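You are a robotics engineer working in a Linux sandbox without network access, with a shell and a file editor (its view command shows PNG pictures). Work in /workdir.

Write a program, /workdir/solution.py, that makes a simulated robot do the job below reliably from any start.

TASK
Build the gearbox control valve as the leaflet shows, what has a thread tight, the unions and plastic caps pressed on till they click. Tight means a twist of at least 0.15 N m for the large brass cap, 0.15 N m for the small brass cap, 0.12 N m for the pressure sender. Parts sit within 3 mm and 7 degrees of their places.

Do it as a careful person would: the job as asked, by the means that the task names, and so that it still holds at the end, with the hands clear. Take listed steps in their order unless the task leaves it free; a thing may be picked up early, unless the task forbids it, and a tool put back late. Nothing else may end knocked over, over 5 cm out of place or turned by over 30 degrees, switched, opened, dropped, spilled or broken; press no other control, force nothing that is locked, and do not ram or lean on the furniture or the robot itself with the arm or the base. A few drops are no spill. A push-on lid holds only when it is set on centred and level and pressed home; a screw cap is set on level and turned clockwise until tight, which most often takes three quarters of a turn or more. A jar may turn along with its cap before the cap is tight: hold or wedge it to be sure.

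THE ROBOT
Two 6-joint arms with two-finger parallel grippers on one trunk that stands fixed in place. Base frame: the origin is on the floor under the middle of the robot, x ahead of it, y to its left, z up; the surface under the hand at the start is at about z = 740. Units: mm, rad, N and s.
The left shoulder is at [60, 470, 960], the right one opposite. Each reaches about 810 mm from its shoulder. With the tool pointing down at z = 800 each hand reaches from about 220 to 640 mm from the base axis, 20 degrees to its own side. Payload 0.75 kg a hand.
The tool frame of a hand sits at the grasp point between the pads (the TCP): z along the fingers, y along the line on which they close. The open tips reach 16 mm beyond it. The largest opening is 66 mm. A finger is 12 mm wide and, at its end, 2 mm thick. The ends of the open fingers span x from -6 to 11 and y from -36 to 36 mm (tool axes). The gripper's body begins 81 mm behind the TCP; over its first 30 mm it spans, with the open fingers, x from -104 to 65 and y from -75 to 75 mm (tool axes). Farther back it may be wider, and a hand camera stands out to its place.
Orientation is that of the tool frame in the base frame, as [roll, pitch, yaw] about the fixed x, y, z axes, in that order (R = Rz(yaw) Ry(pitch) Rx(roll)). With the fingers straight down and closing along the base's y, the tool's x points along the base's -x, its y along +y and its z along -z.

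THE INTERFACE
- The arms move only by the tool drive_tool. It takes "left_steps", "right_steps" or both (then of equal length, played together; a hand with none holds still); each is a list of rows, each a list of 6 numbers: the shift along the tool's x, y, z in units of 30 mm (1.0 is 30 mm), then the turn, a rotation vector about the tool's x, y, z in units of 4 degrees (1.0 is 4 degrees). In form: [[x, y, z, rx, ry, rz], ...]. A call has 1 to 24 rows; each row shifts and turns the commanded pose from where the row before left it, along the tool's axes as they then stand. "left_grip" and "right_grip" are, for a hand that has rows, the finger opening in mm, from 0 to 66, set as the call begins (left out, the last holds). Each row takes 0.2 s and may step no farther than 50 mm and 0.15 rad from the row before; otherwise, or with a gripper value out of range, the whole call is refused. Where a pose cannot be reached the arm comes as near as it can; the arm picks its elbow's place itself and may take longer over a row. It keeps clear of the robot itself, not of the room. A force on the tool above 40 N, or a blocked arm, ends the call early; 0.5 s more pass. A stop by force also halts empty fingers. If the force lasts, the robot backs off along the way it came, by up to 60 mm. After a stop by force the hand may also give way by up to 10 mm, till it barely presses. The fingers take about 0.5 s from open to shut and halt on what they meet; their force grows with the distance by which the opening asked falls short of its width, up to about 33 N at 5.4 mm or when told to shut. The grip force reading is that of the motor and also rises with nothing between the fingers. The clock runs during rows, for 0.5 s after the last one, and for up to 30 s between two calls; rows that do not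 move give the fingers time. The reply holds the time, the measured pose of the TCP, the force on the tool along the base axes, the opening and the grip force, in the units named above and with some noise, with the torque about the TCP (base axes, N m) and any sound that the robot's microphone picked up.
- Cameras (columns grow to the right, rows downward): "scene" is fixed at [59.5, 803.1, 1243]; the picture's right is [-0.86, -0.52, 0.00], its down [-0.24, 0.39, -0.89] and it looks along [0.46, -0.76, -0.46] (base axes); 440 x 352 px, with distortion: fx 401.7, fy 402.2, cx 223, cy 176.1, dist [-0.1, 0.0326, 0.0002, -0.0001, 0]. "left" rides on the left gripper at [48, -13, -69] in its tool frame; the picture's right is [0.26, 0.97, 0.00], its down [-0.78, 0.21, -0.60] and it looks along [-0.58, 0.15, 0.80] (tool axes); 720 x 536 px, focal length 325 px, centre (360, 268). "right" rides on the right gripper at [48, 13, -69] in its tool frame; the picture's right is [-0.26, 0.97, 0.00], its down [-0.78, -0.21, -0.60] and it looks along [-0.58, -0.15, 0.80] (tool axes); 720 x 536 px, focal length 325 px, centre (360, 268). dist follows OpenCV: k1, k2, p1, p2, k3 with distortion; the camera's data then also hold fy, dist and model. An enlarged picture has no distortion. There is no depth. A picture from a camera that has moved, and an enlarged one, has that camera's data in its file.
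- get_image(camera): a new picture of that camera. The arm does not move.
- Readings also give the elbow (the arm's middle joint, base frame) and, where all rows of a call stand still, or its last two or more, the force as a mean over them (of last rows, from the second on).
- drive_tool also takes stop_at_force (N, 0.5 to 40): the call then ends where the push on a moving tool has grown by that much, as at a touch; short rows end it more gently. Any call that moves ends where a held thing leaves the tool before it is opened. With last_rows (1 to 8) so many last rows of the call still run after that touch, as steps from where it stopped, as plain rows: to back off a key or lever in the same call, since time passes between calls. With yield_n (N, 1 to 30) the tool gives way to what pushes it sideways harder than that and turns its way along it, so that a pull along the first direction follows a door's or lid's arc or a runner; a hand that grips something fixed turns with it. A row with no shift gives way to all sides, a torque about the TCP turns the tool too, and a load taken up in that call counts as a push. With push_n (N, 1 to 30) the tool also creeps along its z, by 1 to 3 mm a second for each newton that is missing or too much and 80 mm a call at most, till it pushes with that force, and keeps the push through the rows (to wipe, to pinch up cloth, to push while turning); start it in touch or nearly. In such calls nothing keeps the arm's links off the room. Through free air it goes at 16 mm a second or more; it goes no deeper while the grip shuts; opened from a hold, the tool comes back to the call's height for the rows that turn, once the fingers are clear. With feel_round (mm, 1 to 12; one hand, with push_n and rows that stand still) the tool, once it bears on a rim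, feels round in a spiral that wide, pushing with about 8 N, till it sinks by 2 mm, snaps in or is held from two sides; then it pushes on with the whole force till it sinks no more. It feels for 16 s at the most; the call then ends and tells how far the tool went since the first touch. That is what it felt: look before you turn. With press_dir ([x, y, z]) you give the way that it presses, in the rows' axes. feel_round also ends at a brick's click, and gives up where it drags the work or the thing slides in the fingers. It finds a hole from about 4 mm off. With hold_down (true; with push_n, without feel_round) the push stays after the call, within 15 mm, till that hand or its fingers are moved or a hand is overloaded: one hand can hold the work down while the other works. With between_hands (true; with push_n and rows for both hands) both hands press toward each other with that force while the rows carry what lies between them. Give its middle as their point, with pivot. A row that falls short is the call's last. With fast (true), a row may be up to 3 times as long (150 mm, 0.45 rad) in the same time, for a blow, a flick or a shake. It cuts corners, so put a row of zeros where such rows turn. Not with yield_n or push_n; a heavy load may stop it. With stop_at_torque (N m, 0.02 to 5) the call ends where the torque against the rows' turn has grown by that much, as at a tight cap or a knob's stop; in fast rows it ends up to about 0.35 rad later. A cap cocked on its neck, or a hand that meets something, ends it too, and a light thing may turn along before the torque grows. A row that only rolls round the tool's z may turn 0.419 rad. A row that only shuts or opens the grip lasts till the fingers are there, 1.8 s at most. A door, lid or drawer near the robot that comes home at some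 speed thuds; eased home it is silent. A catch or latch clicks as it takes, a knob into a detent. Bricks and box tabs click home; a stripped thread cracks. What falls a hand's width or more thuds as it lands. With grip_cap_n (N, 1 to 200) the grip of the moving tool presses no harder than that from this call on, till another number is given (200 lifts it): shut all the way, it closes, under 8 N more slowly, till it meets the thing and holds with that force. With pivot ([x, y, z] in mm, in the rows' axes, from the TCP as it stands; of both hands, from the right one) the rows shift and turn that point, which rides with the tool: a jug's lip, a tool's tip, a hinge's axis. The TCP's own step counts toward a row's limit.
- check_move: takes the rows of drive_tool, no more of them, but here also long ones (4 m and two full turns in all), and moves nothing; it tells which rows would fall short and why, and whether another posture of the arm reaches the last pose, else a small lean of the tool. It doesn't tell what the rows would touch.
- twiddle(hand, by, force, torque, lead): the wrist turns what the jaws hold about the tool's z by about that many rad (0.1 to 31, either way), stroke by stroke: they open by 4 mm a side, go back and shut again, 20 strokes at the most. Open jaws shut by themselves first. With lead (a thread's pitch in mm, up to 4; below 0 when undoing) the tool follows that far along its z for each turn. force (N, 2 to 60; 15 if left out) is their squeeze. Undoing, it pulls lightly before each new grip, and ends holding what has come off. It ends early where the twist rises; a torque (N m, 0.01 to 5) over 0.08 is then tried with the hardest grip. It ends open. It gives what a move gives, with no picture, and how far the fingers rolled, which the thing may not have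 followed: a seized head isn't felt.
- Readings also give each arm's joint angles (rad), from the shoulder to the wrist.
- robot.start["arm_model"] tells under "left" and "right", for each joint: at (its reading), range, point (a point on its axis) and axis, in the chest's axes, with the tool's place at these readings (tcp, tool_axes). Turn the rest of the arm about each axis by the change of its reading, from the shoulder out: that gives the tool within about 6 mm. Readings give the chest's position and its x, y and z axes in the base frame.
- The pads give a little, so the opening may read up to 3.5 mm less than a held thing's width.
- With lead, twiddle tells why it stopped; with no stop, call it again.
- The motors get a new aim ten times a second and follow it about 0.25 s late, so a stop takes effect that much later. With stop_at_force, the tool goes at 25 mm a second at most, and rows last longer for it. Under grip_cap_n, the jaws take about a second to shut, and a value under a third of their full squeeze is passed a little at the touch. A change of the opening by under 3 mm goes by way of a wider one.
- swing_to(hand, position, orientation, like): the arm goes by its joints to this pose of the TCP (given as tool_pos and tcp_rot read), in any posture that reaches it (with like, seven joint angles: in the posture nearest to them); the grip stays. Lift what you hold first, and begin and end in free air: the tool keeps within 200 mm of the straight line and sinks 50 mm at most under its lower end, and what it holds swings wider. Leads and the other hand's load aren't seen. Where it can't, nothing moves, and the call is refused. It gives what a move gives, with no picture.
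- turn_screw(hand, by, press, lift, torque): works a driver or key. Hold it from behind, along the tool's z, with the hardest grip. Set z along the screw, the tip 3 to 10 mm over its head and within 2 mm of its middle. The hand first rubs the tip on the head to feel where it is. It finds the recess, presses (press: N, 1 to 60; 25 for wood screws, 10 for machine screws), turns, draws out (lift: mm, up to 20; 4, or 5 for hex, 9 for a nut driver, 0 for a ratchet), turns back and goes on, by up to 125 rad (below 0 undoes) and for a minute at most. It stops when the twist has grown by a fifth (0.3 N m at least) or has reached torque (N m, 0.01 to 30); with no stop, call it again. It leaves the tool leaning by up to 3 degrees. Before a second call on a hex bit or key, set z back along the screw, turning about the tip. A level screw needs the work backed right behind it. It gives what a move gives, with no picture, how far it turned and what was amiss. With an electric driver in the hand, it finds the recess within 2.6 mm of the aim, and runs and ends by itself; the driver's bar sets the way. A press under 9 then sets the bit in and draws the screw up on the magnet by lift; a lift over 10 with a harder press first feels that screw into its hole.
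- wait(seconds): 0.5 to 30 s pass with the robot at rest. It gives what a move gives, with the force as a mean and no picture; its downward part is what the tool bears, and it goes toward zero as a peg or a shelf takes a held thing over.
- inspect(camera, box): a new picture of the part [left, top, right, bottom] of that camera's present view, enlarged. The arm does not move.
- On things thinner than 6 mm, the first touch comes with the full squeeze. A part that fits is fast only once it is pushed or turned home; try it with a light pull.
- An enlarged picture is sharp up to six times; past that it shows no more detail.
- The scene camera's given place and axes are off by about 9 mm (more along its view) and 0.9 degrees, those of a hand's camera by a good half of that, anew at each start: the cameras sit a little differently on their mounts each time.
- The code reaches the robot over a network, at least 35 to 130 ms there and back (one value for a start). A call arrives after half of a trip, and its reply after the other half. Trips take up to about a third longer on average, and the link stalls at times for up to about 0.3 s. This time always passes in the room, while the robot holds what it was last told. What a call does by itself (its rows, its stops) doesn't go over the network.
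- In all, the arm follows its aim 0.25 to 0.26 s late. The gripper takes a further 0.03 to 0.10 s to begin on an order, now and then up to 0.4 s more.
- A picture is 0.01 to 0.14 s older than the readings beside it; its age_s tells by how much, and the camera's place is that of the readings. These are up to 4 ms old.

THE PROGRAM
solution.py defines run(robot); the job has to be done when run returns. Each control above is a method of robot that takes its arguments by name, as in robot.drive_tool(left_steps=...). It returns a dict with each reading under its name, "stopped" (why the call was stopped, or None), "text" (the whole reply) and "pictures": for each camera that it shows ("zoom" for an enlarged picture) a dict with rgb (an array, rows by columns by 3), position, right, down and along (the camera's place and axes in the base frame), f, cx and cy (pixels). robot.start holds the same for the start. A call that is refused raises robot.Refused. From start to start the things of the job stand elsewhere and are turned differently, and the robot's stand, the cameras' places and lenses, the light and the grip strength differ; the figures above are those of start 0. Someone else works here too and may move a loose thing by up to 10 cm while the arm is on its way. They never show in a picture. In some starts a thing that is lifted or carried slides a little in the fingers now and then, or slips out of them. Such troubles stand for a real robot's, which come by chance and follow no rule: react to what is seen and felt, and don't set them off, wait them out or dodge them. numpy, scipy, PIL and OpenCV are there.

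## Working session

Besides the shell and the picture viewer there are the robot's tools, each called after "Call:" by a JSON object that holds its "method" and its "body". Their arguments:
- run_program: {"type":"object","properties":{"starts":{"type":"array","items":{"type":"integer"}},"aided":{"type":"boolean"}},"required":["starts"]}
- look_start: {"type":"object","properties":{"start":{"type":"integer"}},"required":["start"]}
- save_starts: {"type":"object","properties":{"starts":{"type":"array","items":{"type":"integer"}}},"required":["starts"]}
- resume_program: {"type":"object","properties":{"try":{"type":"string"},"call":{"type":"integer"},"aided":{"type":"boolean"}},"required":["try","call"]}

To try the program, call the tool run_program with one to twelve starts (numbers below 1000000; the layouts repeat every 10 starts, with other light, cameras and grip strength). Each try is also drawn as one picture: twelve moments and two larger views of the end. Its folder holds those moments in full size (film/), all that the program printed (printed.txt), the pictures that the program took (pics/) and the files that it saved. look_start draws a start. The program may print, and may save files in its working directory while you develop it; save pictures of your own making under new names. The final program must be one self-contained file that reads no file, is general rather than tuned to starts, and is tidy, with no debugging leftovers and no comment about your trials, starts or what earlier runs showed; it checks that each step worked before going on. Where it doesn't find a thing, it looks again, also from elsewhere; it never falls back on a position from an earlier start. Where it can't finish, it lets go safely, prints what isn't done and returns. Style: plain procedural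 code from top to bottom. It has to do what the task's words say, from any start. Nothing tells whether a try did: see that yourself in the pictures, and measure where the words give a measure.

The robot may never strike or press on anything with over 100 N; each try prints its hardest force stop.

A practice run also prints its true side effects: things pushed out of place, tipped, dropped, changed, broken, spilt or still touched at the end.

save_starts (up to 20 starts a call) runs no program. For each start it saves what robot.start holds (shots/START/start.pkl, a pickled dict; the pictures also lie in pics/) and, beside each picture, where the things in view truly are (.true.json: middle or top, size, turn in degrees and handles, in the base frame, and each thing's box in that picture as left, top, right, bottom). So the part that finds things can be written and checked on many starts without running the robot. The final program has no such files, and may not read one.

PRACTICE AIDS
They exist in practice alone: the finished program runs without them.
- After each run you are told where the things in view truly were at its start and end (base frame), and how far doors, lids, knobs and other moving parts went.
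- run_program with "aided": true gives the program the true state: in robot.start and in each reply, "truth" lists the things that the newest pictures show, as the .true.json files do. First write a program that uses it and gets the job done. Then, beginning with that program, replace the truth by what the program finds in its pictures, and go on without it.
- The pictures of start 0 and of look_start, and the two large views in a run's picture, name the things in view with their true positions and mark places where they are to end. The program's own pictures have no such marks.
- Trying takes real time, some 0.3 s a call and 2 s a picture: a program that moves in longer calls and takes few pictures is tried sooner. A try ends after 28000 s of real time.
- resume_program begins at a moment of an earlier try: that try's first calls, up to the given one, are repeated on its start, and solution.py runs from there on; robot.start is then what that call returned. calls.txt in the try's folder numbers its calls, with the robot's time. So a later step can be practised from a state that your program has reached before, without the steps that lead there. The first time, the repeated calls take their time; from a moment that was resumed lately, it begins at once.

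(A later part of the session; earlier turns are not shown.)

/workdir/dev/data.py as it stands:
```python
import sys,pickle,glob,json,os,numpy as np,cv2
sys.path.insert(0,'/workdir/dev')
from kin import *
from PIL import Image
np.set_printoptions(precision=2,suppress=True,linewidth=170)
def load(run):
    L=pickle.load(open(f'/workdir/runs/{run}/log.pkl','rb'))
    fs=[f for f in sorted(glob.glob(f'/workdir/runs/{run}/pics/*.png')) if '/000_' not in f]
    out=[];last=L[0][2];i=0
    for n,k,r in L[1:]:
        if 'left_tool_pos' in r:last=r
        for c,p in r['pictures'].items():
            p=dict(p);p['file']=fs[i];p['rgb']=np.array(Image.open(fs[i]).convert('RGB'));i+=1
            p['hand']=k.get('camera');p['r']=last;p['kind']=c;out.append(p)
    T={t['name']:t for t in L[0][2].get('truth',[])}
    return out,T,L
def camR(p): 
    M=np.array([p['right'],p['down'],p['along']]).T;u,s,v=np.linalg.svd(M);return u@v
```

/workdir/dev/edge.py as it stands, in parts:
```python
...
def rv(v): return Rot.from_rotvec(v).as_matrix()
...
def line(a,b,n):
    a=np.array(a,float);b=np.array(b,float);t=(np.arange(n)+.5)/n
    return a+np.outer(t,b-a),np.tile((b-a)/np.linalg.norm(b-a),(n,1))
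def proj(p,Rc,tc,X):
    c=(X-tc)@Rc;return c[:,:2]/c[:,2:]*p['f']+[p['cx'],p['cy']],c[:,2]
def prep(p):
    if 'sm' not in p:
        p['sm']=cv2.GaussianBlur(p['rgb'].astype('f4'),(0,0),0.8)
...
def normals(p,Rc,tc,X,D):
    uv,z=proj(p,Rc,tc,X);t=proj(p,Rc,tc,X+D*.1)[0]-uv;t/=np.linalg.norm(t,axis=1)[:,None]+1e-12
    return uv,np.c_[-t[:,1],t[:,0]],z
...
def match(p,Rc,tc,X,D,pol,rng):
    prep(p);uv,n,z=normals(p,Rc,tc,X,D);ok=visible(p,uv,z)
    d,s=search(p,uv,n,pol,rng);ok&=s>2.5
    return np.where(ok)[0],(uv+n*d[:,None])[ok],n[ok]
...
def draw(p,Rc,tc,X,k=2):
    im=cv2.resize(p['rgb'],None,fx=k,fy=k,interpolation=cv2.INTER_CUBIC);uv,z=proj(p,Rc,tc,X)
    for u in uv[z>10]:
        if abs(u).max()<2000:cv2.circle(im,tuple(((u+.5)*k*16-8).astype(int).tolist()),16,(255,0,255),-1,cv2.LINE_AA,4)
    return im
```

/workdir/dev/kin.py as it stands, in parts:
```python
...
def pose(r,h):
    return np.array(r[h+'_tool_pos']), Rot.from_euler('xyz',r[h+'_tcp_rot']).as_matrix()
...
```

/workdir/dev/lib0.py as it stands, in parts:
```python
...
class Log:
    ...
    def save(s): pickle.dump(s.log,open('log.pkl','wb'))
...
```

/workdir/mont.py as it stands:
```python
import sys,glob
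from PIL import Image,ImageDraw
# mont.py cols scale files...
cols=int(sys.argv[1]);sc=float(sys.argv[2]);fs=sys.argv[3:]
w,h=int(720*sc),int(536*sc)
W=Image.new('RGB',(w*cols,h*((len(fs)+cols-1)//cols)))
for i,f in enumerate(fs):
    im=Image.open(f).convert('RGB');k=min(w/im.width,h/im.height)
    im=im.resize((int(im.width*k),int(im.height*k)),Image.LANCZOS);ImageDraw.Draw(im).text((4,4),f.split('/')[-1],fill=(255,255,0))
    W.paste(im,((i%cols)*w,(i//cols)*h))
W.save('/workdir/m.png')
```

View /workdir/m2.png

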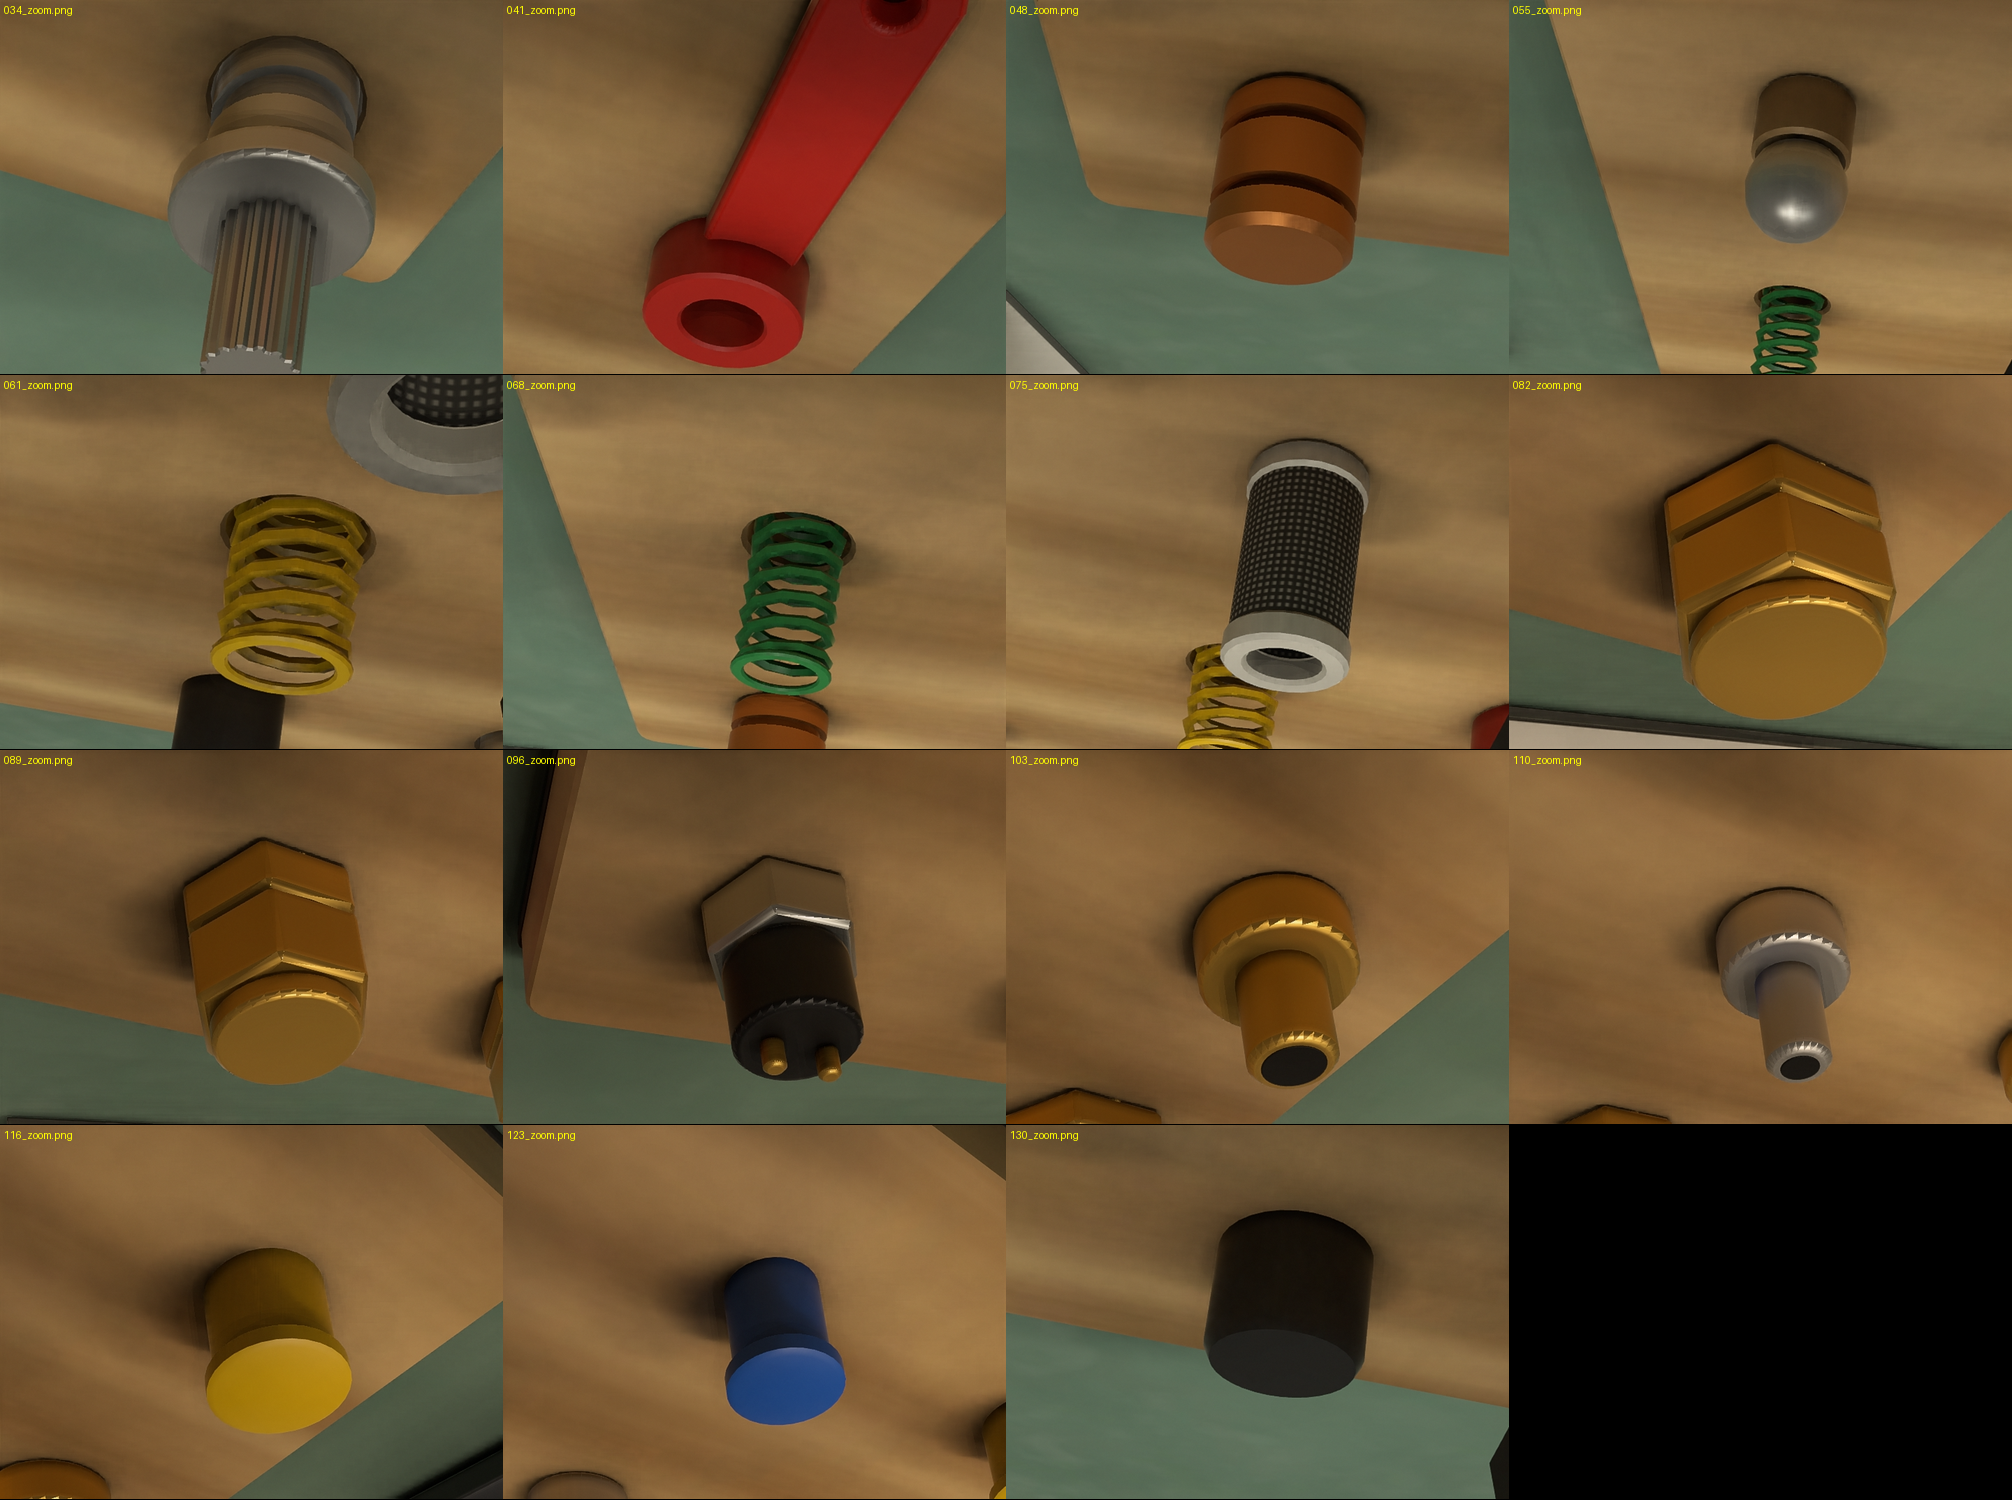

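View /workdir/m.png

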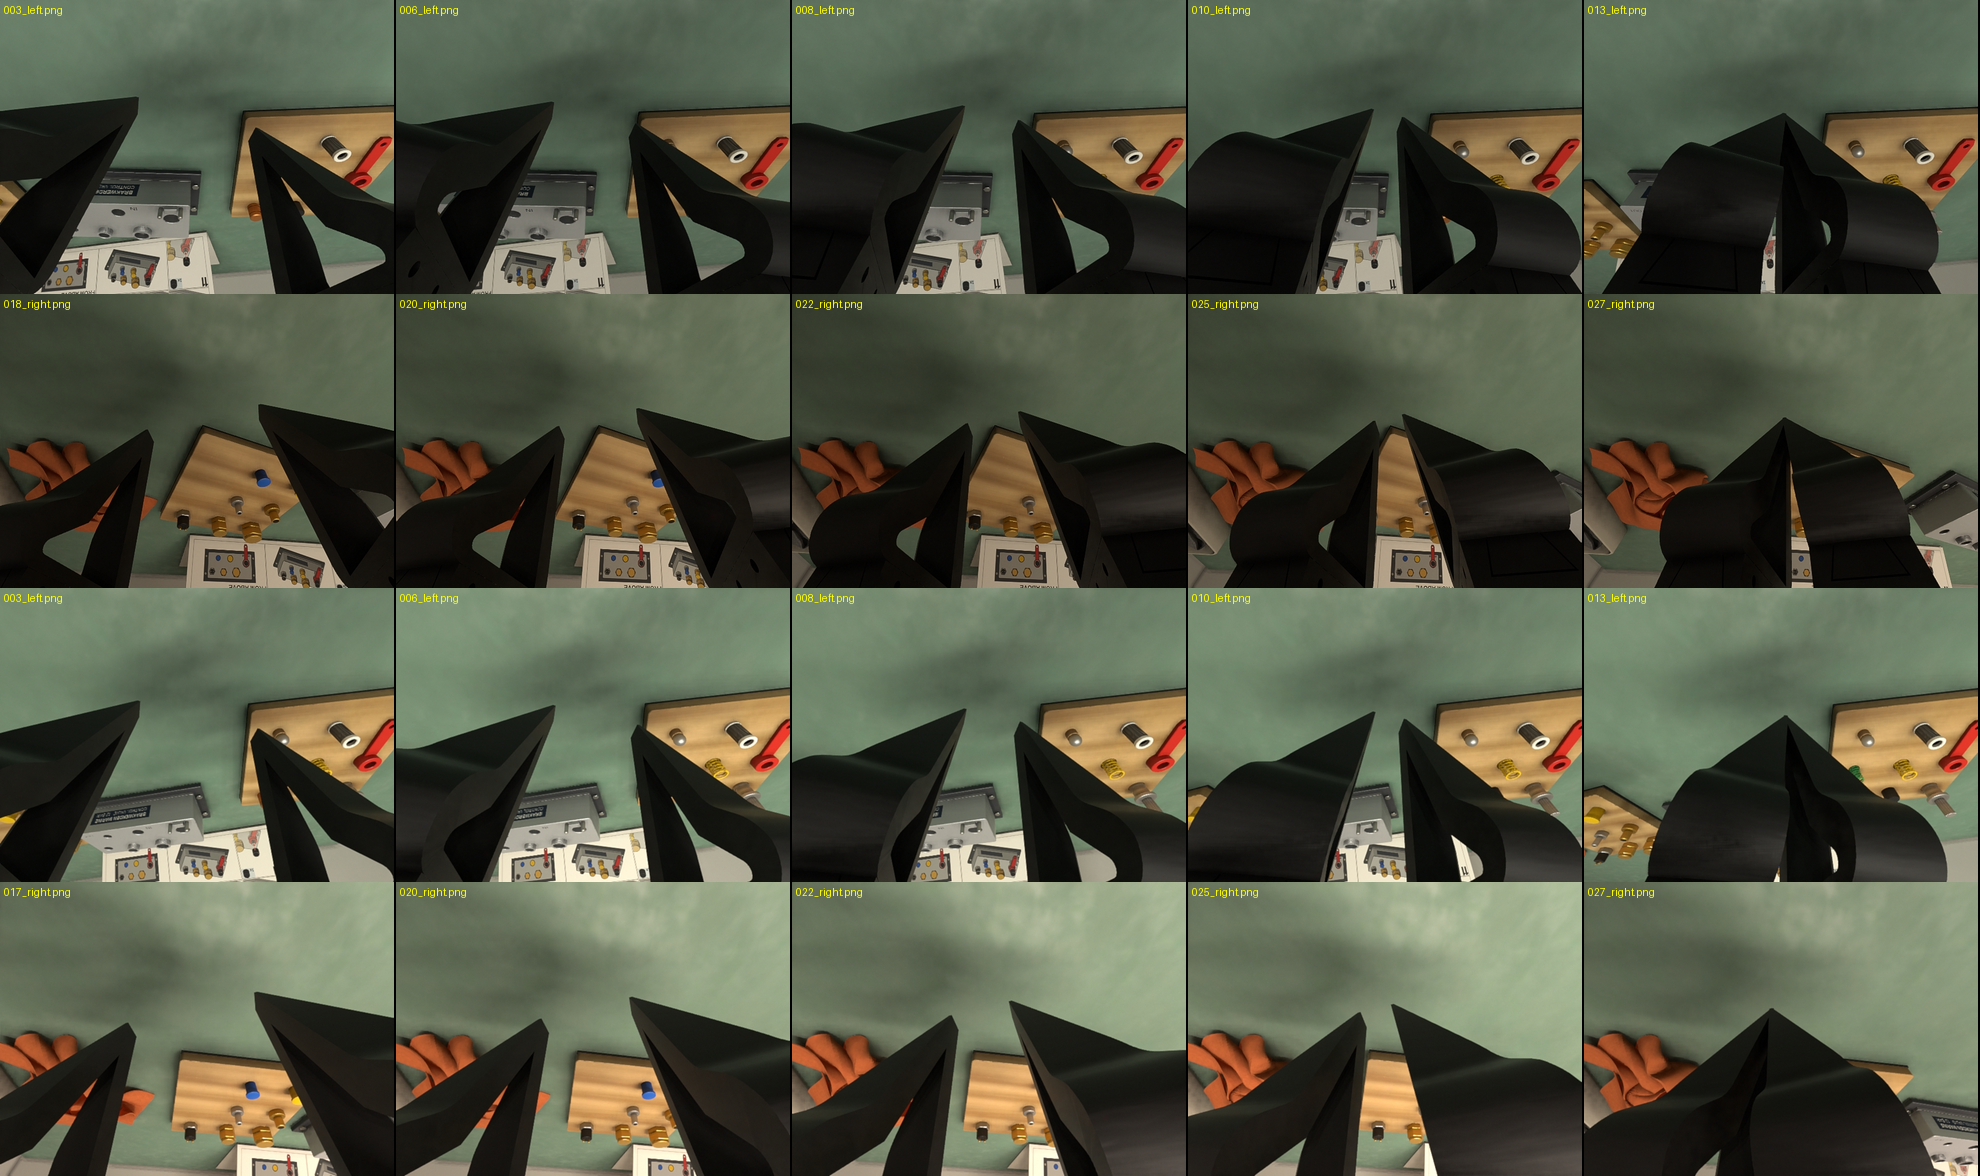

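```bash
cd /workdir
cat > dev/fing1.py <<'E'
from edge import *
M={'007_start0':([-0.18,-0.63,0.01],[2.66,-.7,0]),'007_start4':([-.39,-.53,.02],[8.44,-2.9,5.46]),'007_start6':([0,-.36,-.05],[2.09,-.31,.11])}
ims=[]
for run,(dr,dt) in M.items():
    P,T,L=load(run)
    for p in P[:1]+P[2:3]:
        pp,R=pose(p['r'],'left');Rc=rv(np.radians(dr))@R.T@camR(p);tc=np.array([48,-13.6,-69.15])+dt;w=p['r']['left_width']
        if run=='007_start6':continue
        for s in(-1,1):
            X,Z=np.meshgrid(np.arange(-25,25,.1),np.arange(-45,25,.1));W=np.stack([X,0*X+s*w/2,Z],-1)
            c=(W-tc)@Rc;u=c[...,0]/c[...,2]*p['f']+p['cx'];v=c[...,1]/c[...,2]*p['f']+p['cy']
            im=cv2.remap(p['rgb'],u.astype('f4'),v.astype('f4'),cv2.INTER_CUBIC);im=(255*(im/255.)**.45).astype('u1')
            for x in range(-20,21,10):cv2.line(im,((x+25)*10,0),((x+25)*10,700),(255,0,0) if x==0 else (255,255,0),1)
            for z in range(-40,21,10):cv2.line(im,(0,(z+45)*10),(500,(z+45)*10),(255,0,0) if z==0 else (255,255,0),1)
            ims.append(im);print(run,w,s)
Image.fromarray(np.vstack([np.hstack(ims[:4]),np.hstack(ims[4:])])).resize((1600,1120)).save('/workdir/m.png')
E
cd dev; python3 fing1.py
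```

```text
007_start0 66.0 -1
007_start0 66.0 1
007_start0 30.0 -1
007_start0 30.0 1
007_start4 65.8 -1
007_start4 65.8 1
007_start4 29.9 -1
007_start4 29.9 1
```

View /workdir/m.png

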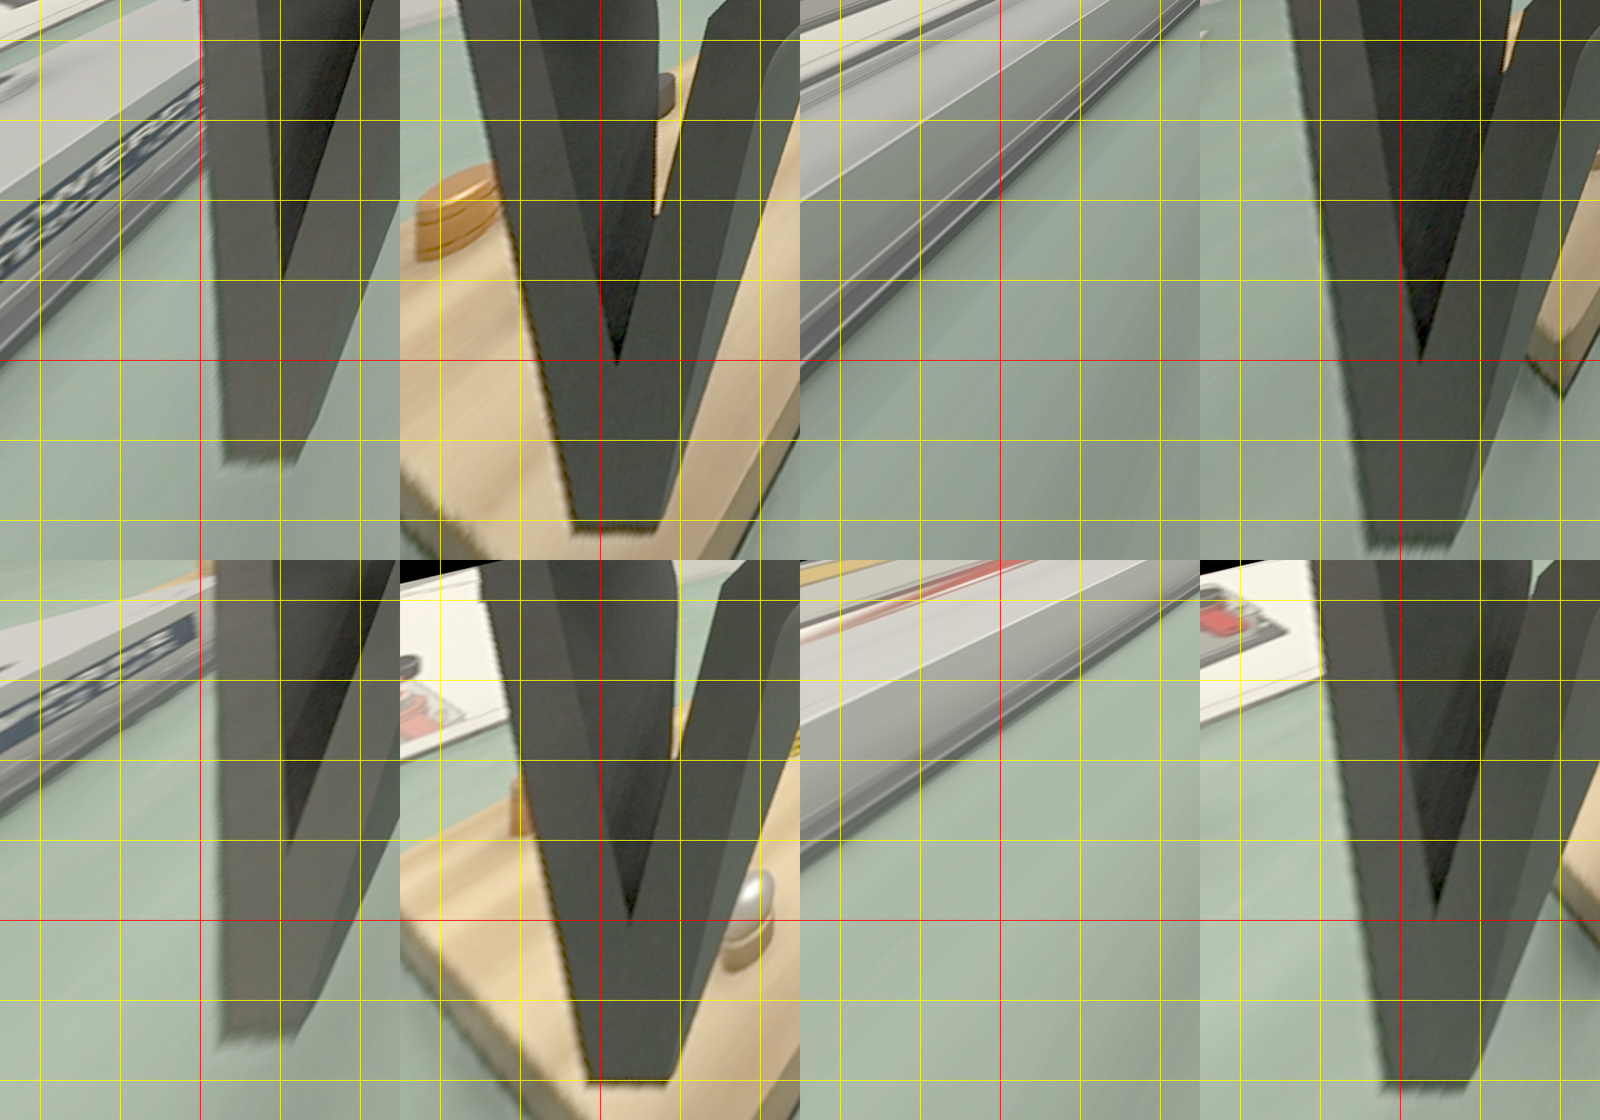

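```bash
cd /workdir; cat > dev/fing2.py <<'E'
from edge import *
G=dict(x1=8.,x2=-2.5,z=16.,y0=0.,x2e=-11.,y2e=0.,x3=8.,y3=2.,x3e=20.,y3e=14.)
def fing(g,w,camy):
    E=[]
    for s in(-1,1):
        Y=lambda y:s*(w/2+y)
        T1=[g['x1'],Y(g['y0']),g['z']];T2=[g['x2'],Y(g['y0']),g['z']];T3=[g['x3'],Y(g['y3']),g['z']]
        a=line(np.array(T3),[g['x3e'],Y(g['y3e']),-15],25);E.append((a[0],a[1],np.full(25,s),np.ones(25)))
        v=float(s*(Y(0)-camy)>6)
        a=line(T2,[g['x2e'],Y(g['y2e']),-30],25);E.append((a[0],a[1],np.full(25,-s),np.full(25,v)))
        a=line(T1,T2,8);E.append((a[0][1:-1],a[1][1:-1],np.full(6,-s),np.full(6,v)))
        a=line(T3,T1,3);E.append((a[0][1:-1],a[1][1:-1],np.full(1,-s),np.full(1,1)))
    return [np.concatenate([e[k] for e in E]) for k in range(4)]
M={'007_start0':([-0.18,-0.63,0.01],[2.66,-.7,0]),'007_start4':([-.39,-.53,.02],[8.44,-2.9,5.46]),'007_start6':([0,-.36,-.05],[2.09,-.31,.11])}
S=[]
for run,(dr,dt) in M.items():
    P,T,L=load(run)
    for h,PP in(('left',P[:4]),('right',P[5:9])):
        Rm=Rot.from_matrix([pose(p['r'],h)[1].T@camR(p) for p in PP]).mean().as_matrix()
        for p in PP:prep(p);p['w']=p['r'][h+'_width']
        sg=1 if h=='left' else -1
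        S.append(dict(run=run,h=h,P=PP,Rm=Rm,t0=np.array([48,-13.6*sg,-69.15]),x=np.r_[dr,np.array(dt)+[0,2,0]] if h=='left' else np.zeros(6),prior=np.r_[dr,dt] if h=='left' else None))
def cam(s,x):return rv(np.radians(x[:3]))@s['Rm'],s['t0']+x[3:]
names=list(G);g=dict(G)
def coarse(s):
    best=(-1e9,)
    gs=[]
    for p in s['P'][:2]:
        l=cv2.GaussianBlur(np.log(p['rgb'].mean(2).astype('f4')+10),(0,0),2.5);gs.append((cv2.Sobel(l,-1,1,0),cv2.Sobel(l,-1,0,1)))
    for dx in range(-12,13,2):
      for dy in range(-8,9,1):
        for dz in range(-10,11,2):
            x=np.r_[s['x'][:3],dx,dy,dz];sc=0
            for p,(gx,gy) in zip(s['P'],gs):
                X,D,pol,v=fing(g,p['w'],s['t0'][1]) if 'm' not in p else p['m'];p['m']=(X,D,pol,v)
                uv,n,z=normals(p,*cam(s,x),X,D);u=np.clip(uv,0,[719,535]).astype(int);sc+=(v*pol*(gx[u[:,1],u[:,0]]*n[:,0]+gy[u[:,1],u[:,0]]*n[:,1])).sum()
            if sc>best[0]:best=(sc,x)
    return best
sgn=1
for s in S:
    b=coarse(s);s['x']=b[1];print(s['run'],s['h'],b)
for rng in(20,12,8,5,3,2,2):
    O=[]
    for k,s in enumerate(S):
        for p in s['P']:
            X,D,pol,v=fing(g,p['w'],cam(s,s['x'])[1][1]);i,m,n=match(p,*cam(s,s['x']),X,D,pol,rng);ok=v[i]>0;O.append((k,p,i[ok],m[ok],n[ok]))
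    def res(x):
        gg=dict(zip(names,x));e=[];c={}
        for k,p,i,m,n in O:
            xx=x[len(names)+6*k:][:6]
            if p['w'] not in c:c[p['w']]=fing(gg,p['w'],0)[0]
            e.append(((proj(p,*cam(S[k],xx),c[p['w']][i])[0]-m)*n).sum(1))
        for k,s in enumerate(S):
            xx=x[len(names)+6*k:][:6]
            e.append((xx-s['prior'])*[3,3,.3,1,.01,.3] if s['h']=='left' else xx*[.5,.5,.5,.02,.02,.02])
        return np.concatenate(e)
    r=least_squares(res,np.r_[[g[k] for k in names],np.ravel([s['x'] for s in S])],loss='cauchy',f_scale=rng/4,max_nfev=8)
    g=dict(zip(names,r.x))
    for k,s in enumerate(S):s['x']=r.x[len(names)+6*k:][:6]
    print(rng,np.median(np.abs(r.fun)),np.mean(np.abs(r.fun)<.7))
print({k:round(float(v),2) for k,v in g.items()})
for s in S:print(s['run'],s['h'],s['x'],s['prior'])
Image.fromarray(np.vstack([np.hstack([draw(S[k]['P'][j],*cam(S[k],S[k]['x']),fing(g,S[k]['P'][j]['w'],0)[0])[300:800,200:1100] for j in(0,2)]) for k in(0,3)])).save('/workdir/m.png')
E
cd dev; time python3 fing2.py
```

```text
007_start0 left (np.float64(24.66598354830335), array([-0.18, -0.63,  0.01, -8.  , -7.  , -2.  ]))
007_start0 right (np.float64(13.774870221618771), array([  0.,   0.,   0., -12.,  -3.,   8.]))
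007_start4 left (np.float64(23.969744725277124), array([-0.39, -0.53,  0.02, -6.  , -8.  , -4.  ]))
007_start4 right (np.float64(13.885898533801429), array([  0.,   0.,   0., -10.,   8.,   4.]))
007_start6 left (np.float64(16.610746189181526), array([  0.  ,  -0.36,  -0.05, -10.  ,  -7.  ,  -4.  ]))
007_start6 right (np.float64(12.107459129023102), array([ 0.,  0.,  0., -4.,  8., -6.]))
20 5.342079738262837 0.0845771144278607
12 3.1538023001467543 0.14520958083832336
8 2.2987217873247303 0.22852512155591573
5 1.6244736545438883 0.3020833333333333
3 0.9870450937605382 0.425764192139738
2 0.5983614001346584 0.53315649867374
2 0.553798438164337 0.5467032967032966
{'x1': 7.59, 'x2': -6.03, 'z': 17.85, 'y0': 4.55, 'x2e': -11.44, 'y2e': 5.27, 'x3': 5.63, 'y3': 2.1, 'x3e': 24.84, 'y3e': 18.58}
007_start0 left [ 3.58 -2.13 16.12  6.66 12.78 -4.33] [-0.18 -0.63  0.01  2.66 -0.7   0.  ]
007_start0 right [ -3.17  21.42  -0.31 -25.25  -5.33  14.52] None
007_start4 left [ 2.14 -3.12 11.26  8.51  7.9  -7.58] [-0.39 -0.53  0.02  8.44 -2.9   5.46]
007_start4 right [  5.4   -0.69   1.54 -11.58   9.41   4.3 ] None
007_start6 left [-1.44  4.34  6.    0.81 -7.26 -1.1 ] [ 0.   -0.36 -0.05  2.09 -0.31  0.11]
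007_start6 right [  2.07   9.33 -11.65  -2.49  -5.98  -4.41] None
real	0m28.916s
user	0m31.276s
sys	0m0.418s
```

View /workdir/m.png

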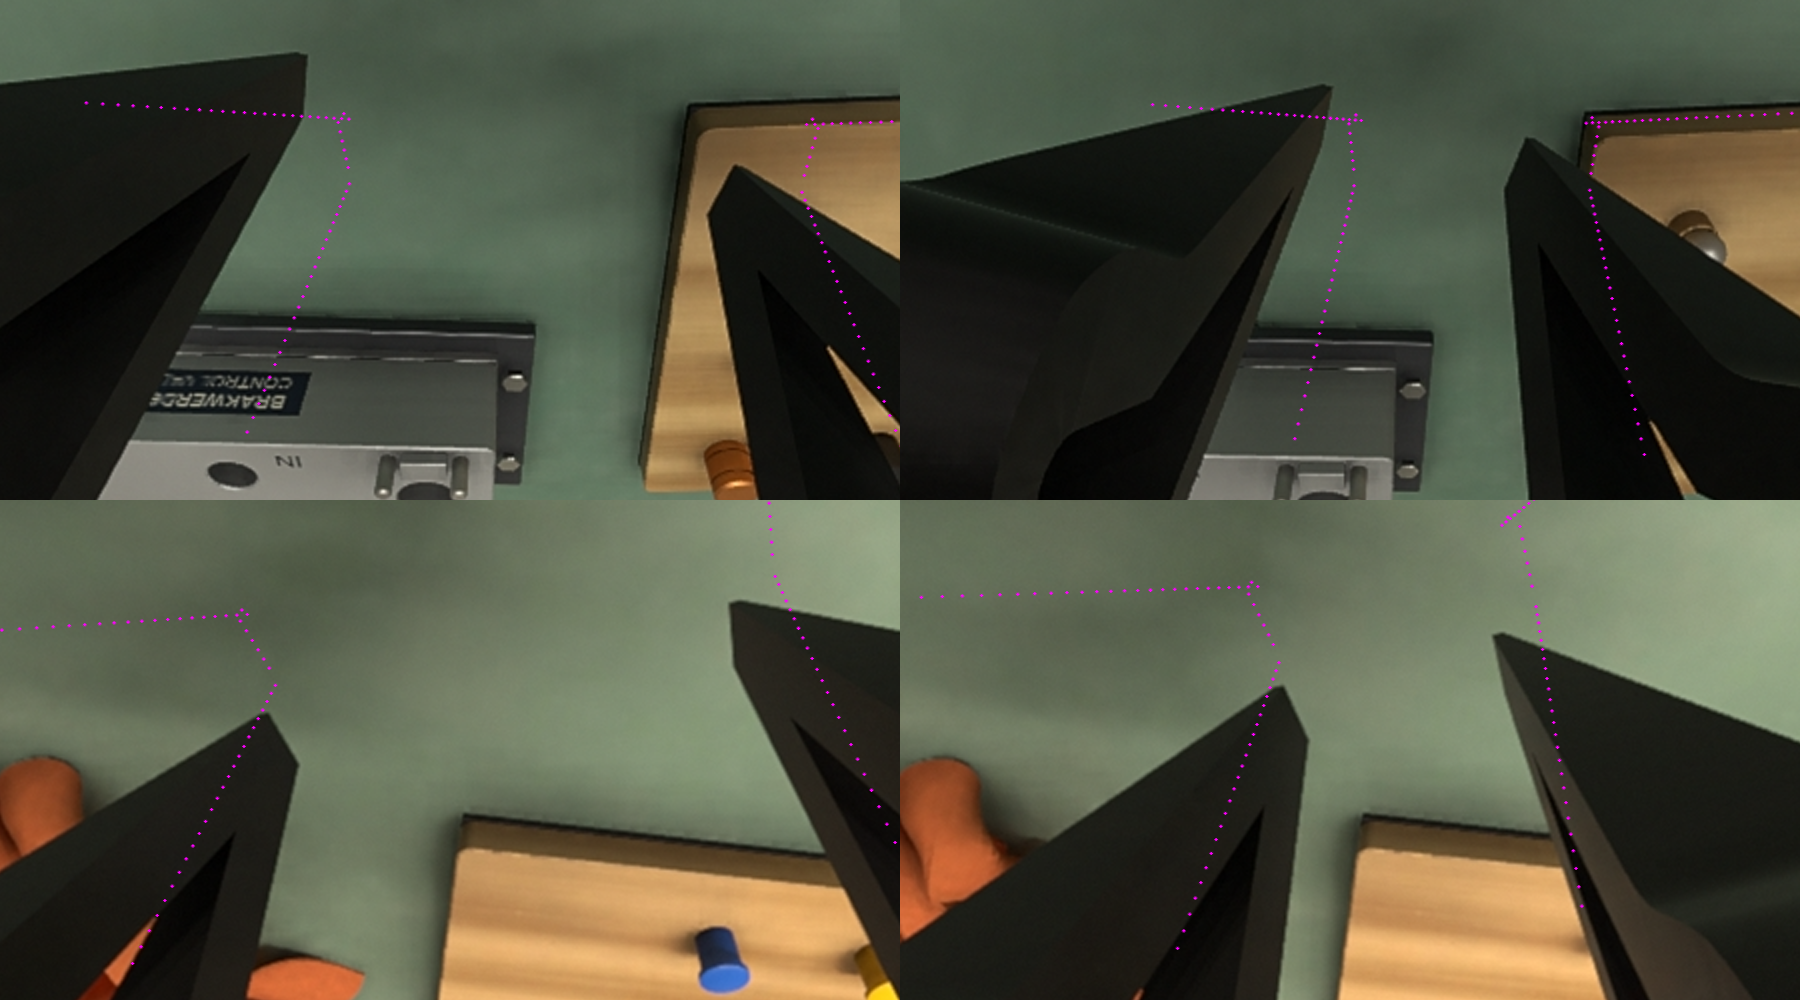

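```bash
cd /workdir/dev; sed -i 's/    return \[np.concatenate(\[e\[k\] for e in E\]) for k in range(4)\]/    return [np.concatenate([e[k] for e in E])*(-1 if k==2 else 1) for k in range(4)]/' fing2.py; time python3 fing2.py
```

```text
007_start0 left (np.float64(151.68915880990443), array([-0.18, -0.63,  0.01,  2.  ,  1.  ,  0.  ]))
007_start0 right (np.float64(153.61635430276073), array([ 0.,  0.,  0.,  8., -3.,  2.]))
007_start4 left (np.float64(163.15478465653138), array([-0.39, -0.53,  0.02,  8.  , -2.  ,  8.  ]))
007_start4 right (np.float64(136.65508898553185), array([ 0.,  0.,  0.,  2.,  2., 10.]))
007_start6 left (np.float64(136.1479301977772), array([ 0.  , -0.36, -0.05,  0.  ,  1.  ,  2.  ]))
007_start6 right (np.float64(137.76365652036736), array([ 0.,  0.,  0.,  2., -6.,  6.]))
20 0.23324732238104007 0.8625258799171842
12 0.1364503905267883 0.9649339933993399
8 0.1261183530652019 0.9739776951672863
5 0.1205088290931448 0.9801406702523789
3 0.11915246291700368 0.9850436227669298
2 0.11603475806572633 0.9891666666666666
2 0.1141514047314266 0.9891756869275604
{'x1': 9.21, 'x2': -0.95, 'z': 18.84, 'y0': -0.04, 'x2e': -18.31, 'y2e': 4.84, 'x3': 8.79, 'y3': 1.91, 'x3e': 15.7, 'y3e': 16.88}
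007_start0 left [ 0.25 -0.66 -0.46  3.01  1.09 -0.36] [-0.18 -0.63  0.01  2.66 -0.7   0.  ]
007_start0 right [ 0.2   0.31 -0.49 10.02 -2.37 -3.18] None
007_start4 left [-0.09 -0.58  0.03  8.37 -1.62  4.87] [-0.39 -0.53  0.02  8.44 -2.9   5.46]
007_start4 right [0.13 0.25 0.31 2.85 3.1  9.67] None
007_start6 left [-0.05 -0.17 -0.75  0.84  0.03  1.48] [ 0.   -0.36 -0.05  2.09 -0.31  0.11]
007_start6 right [ 0.52 -0.15  0.16  2.69 -4.88  4.39] None
real	0m28.093s
user	0m30.580s
sys	0m0.355s
```

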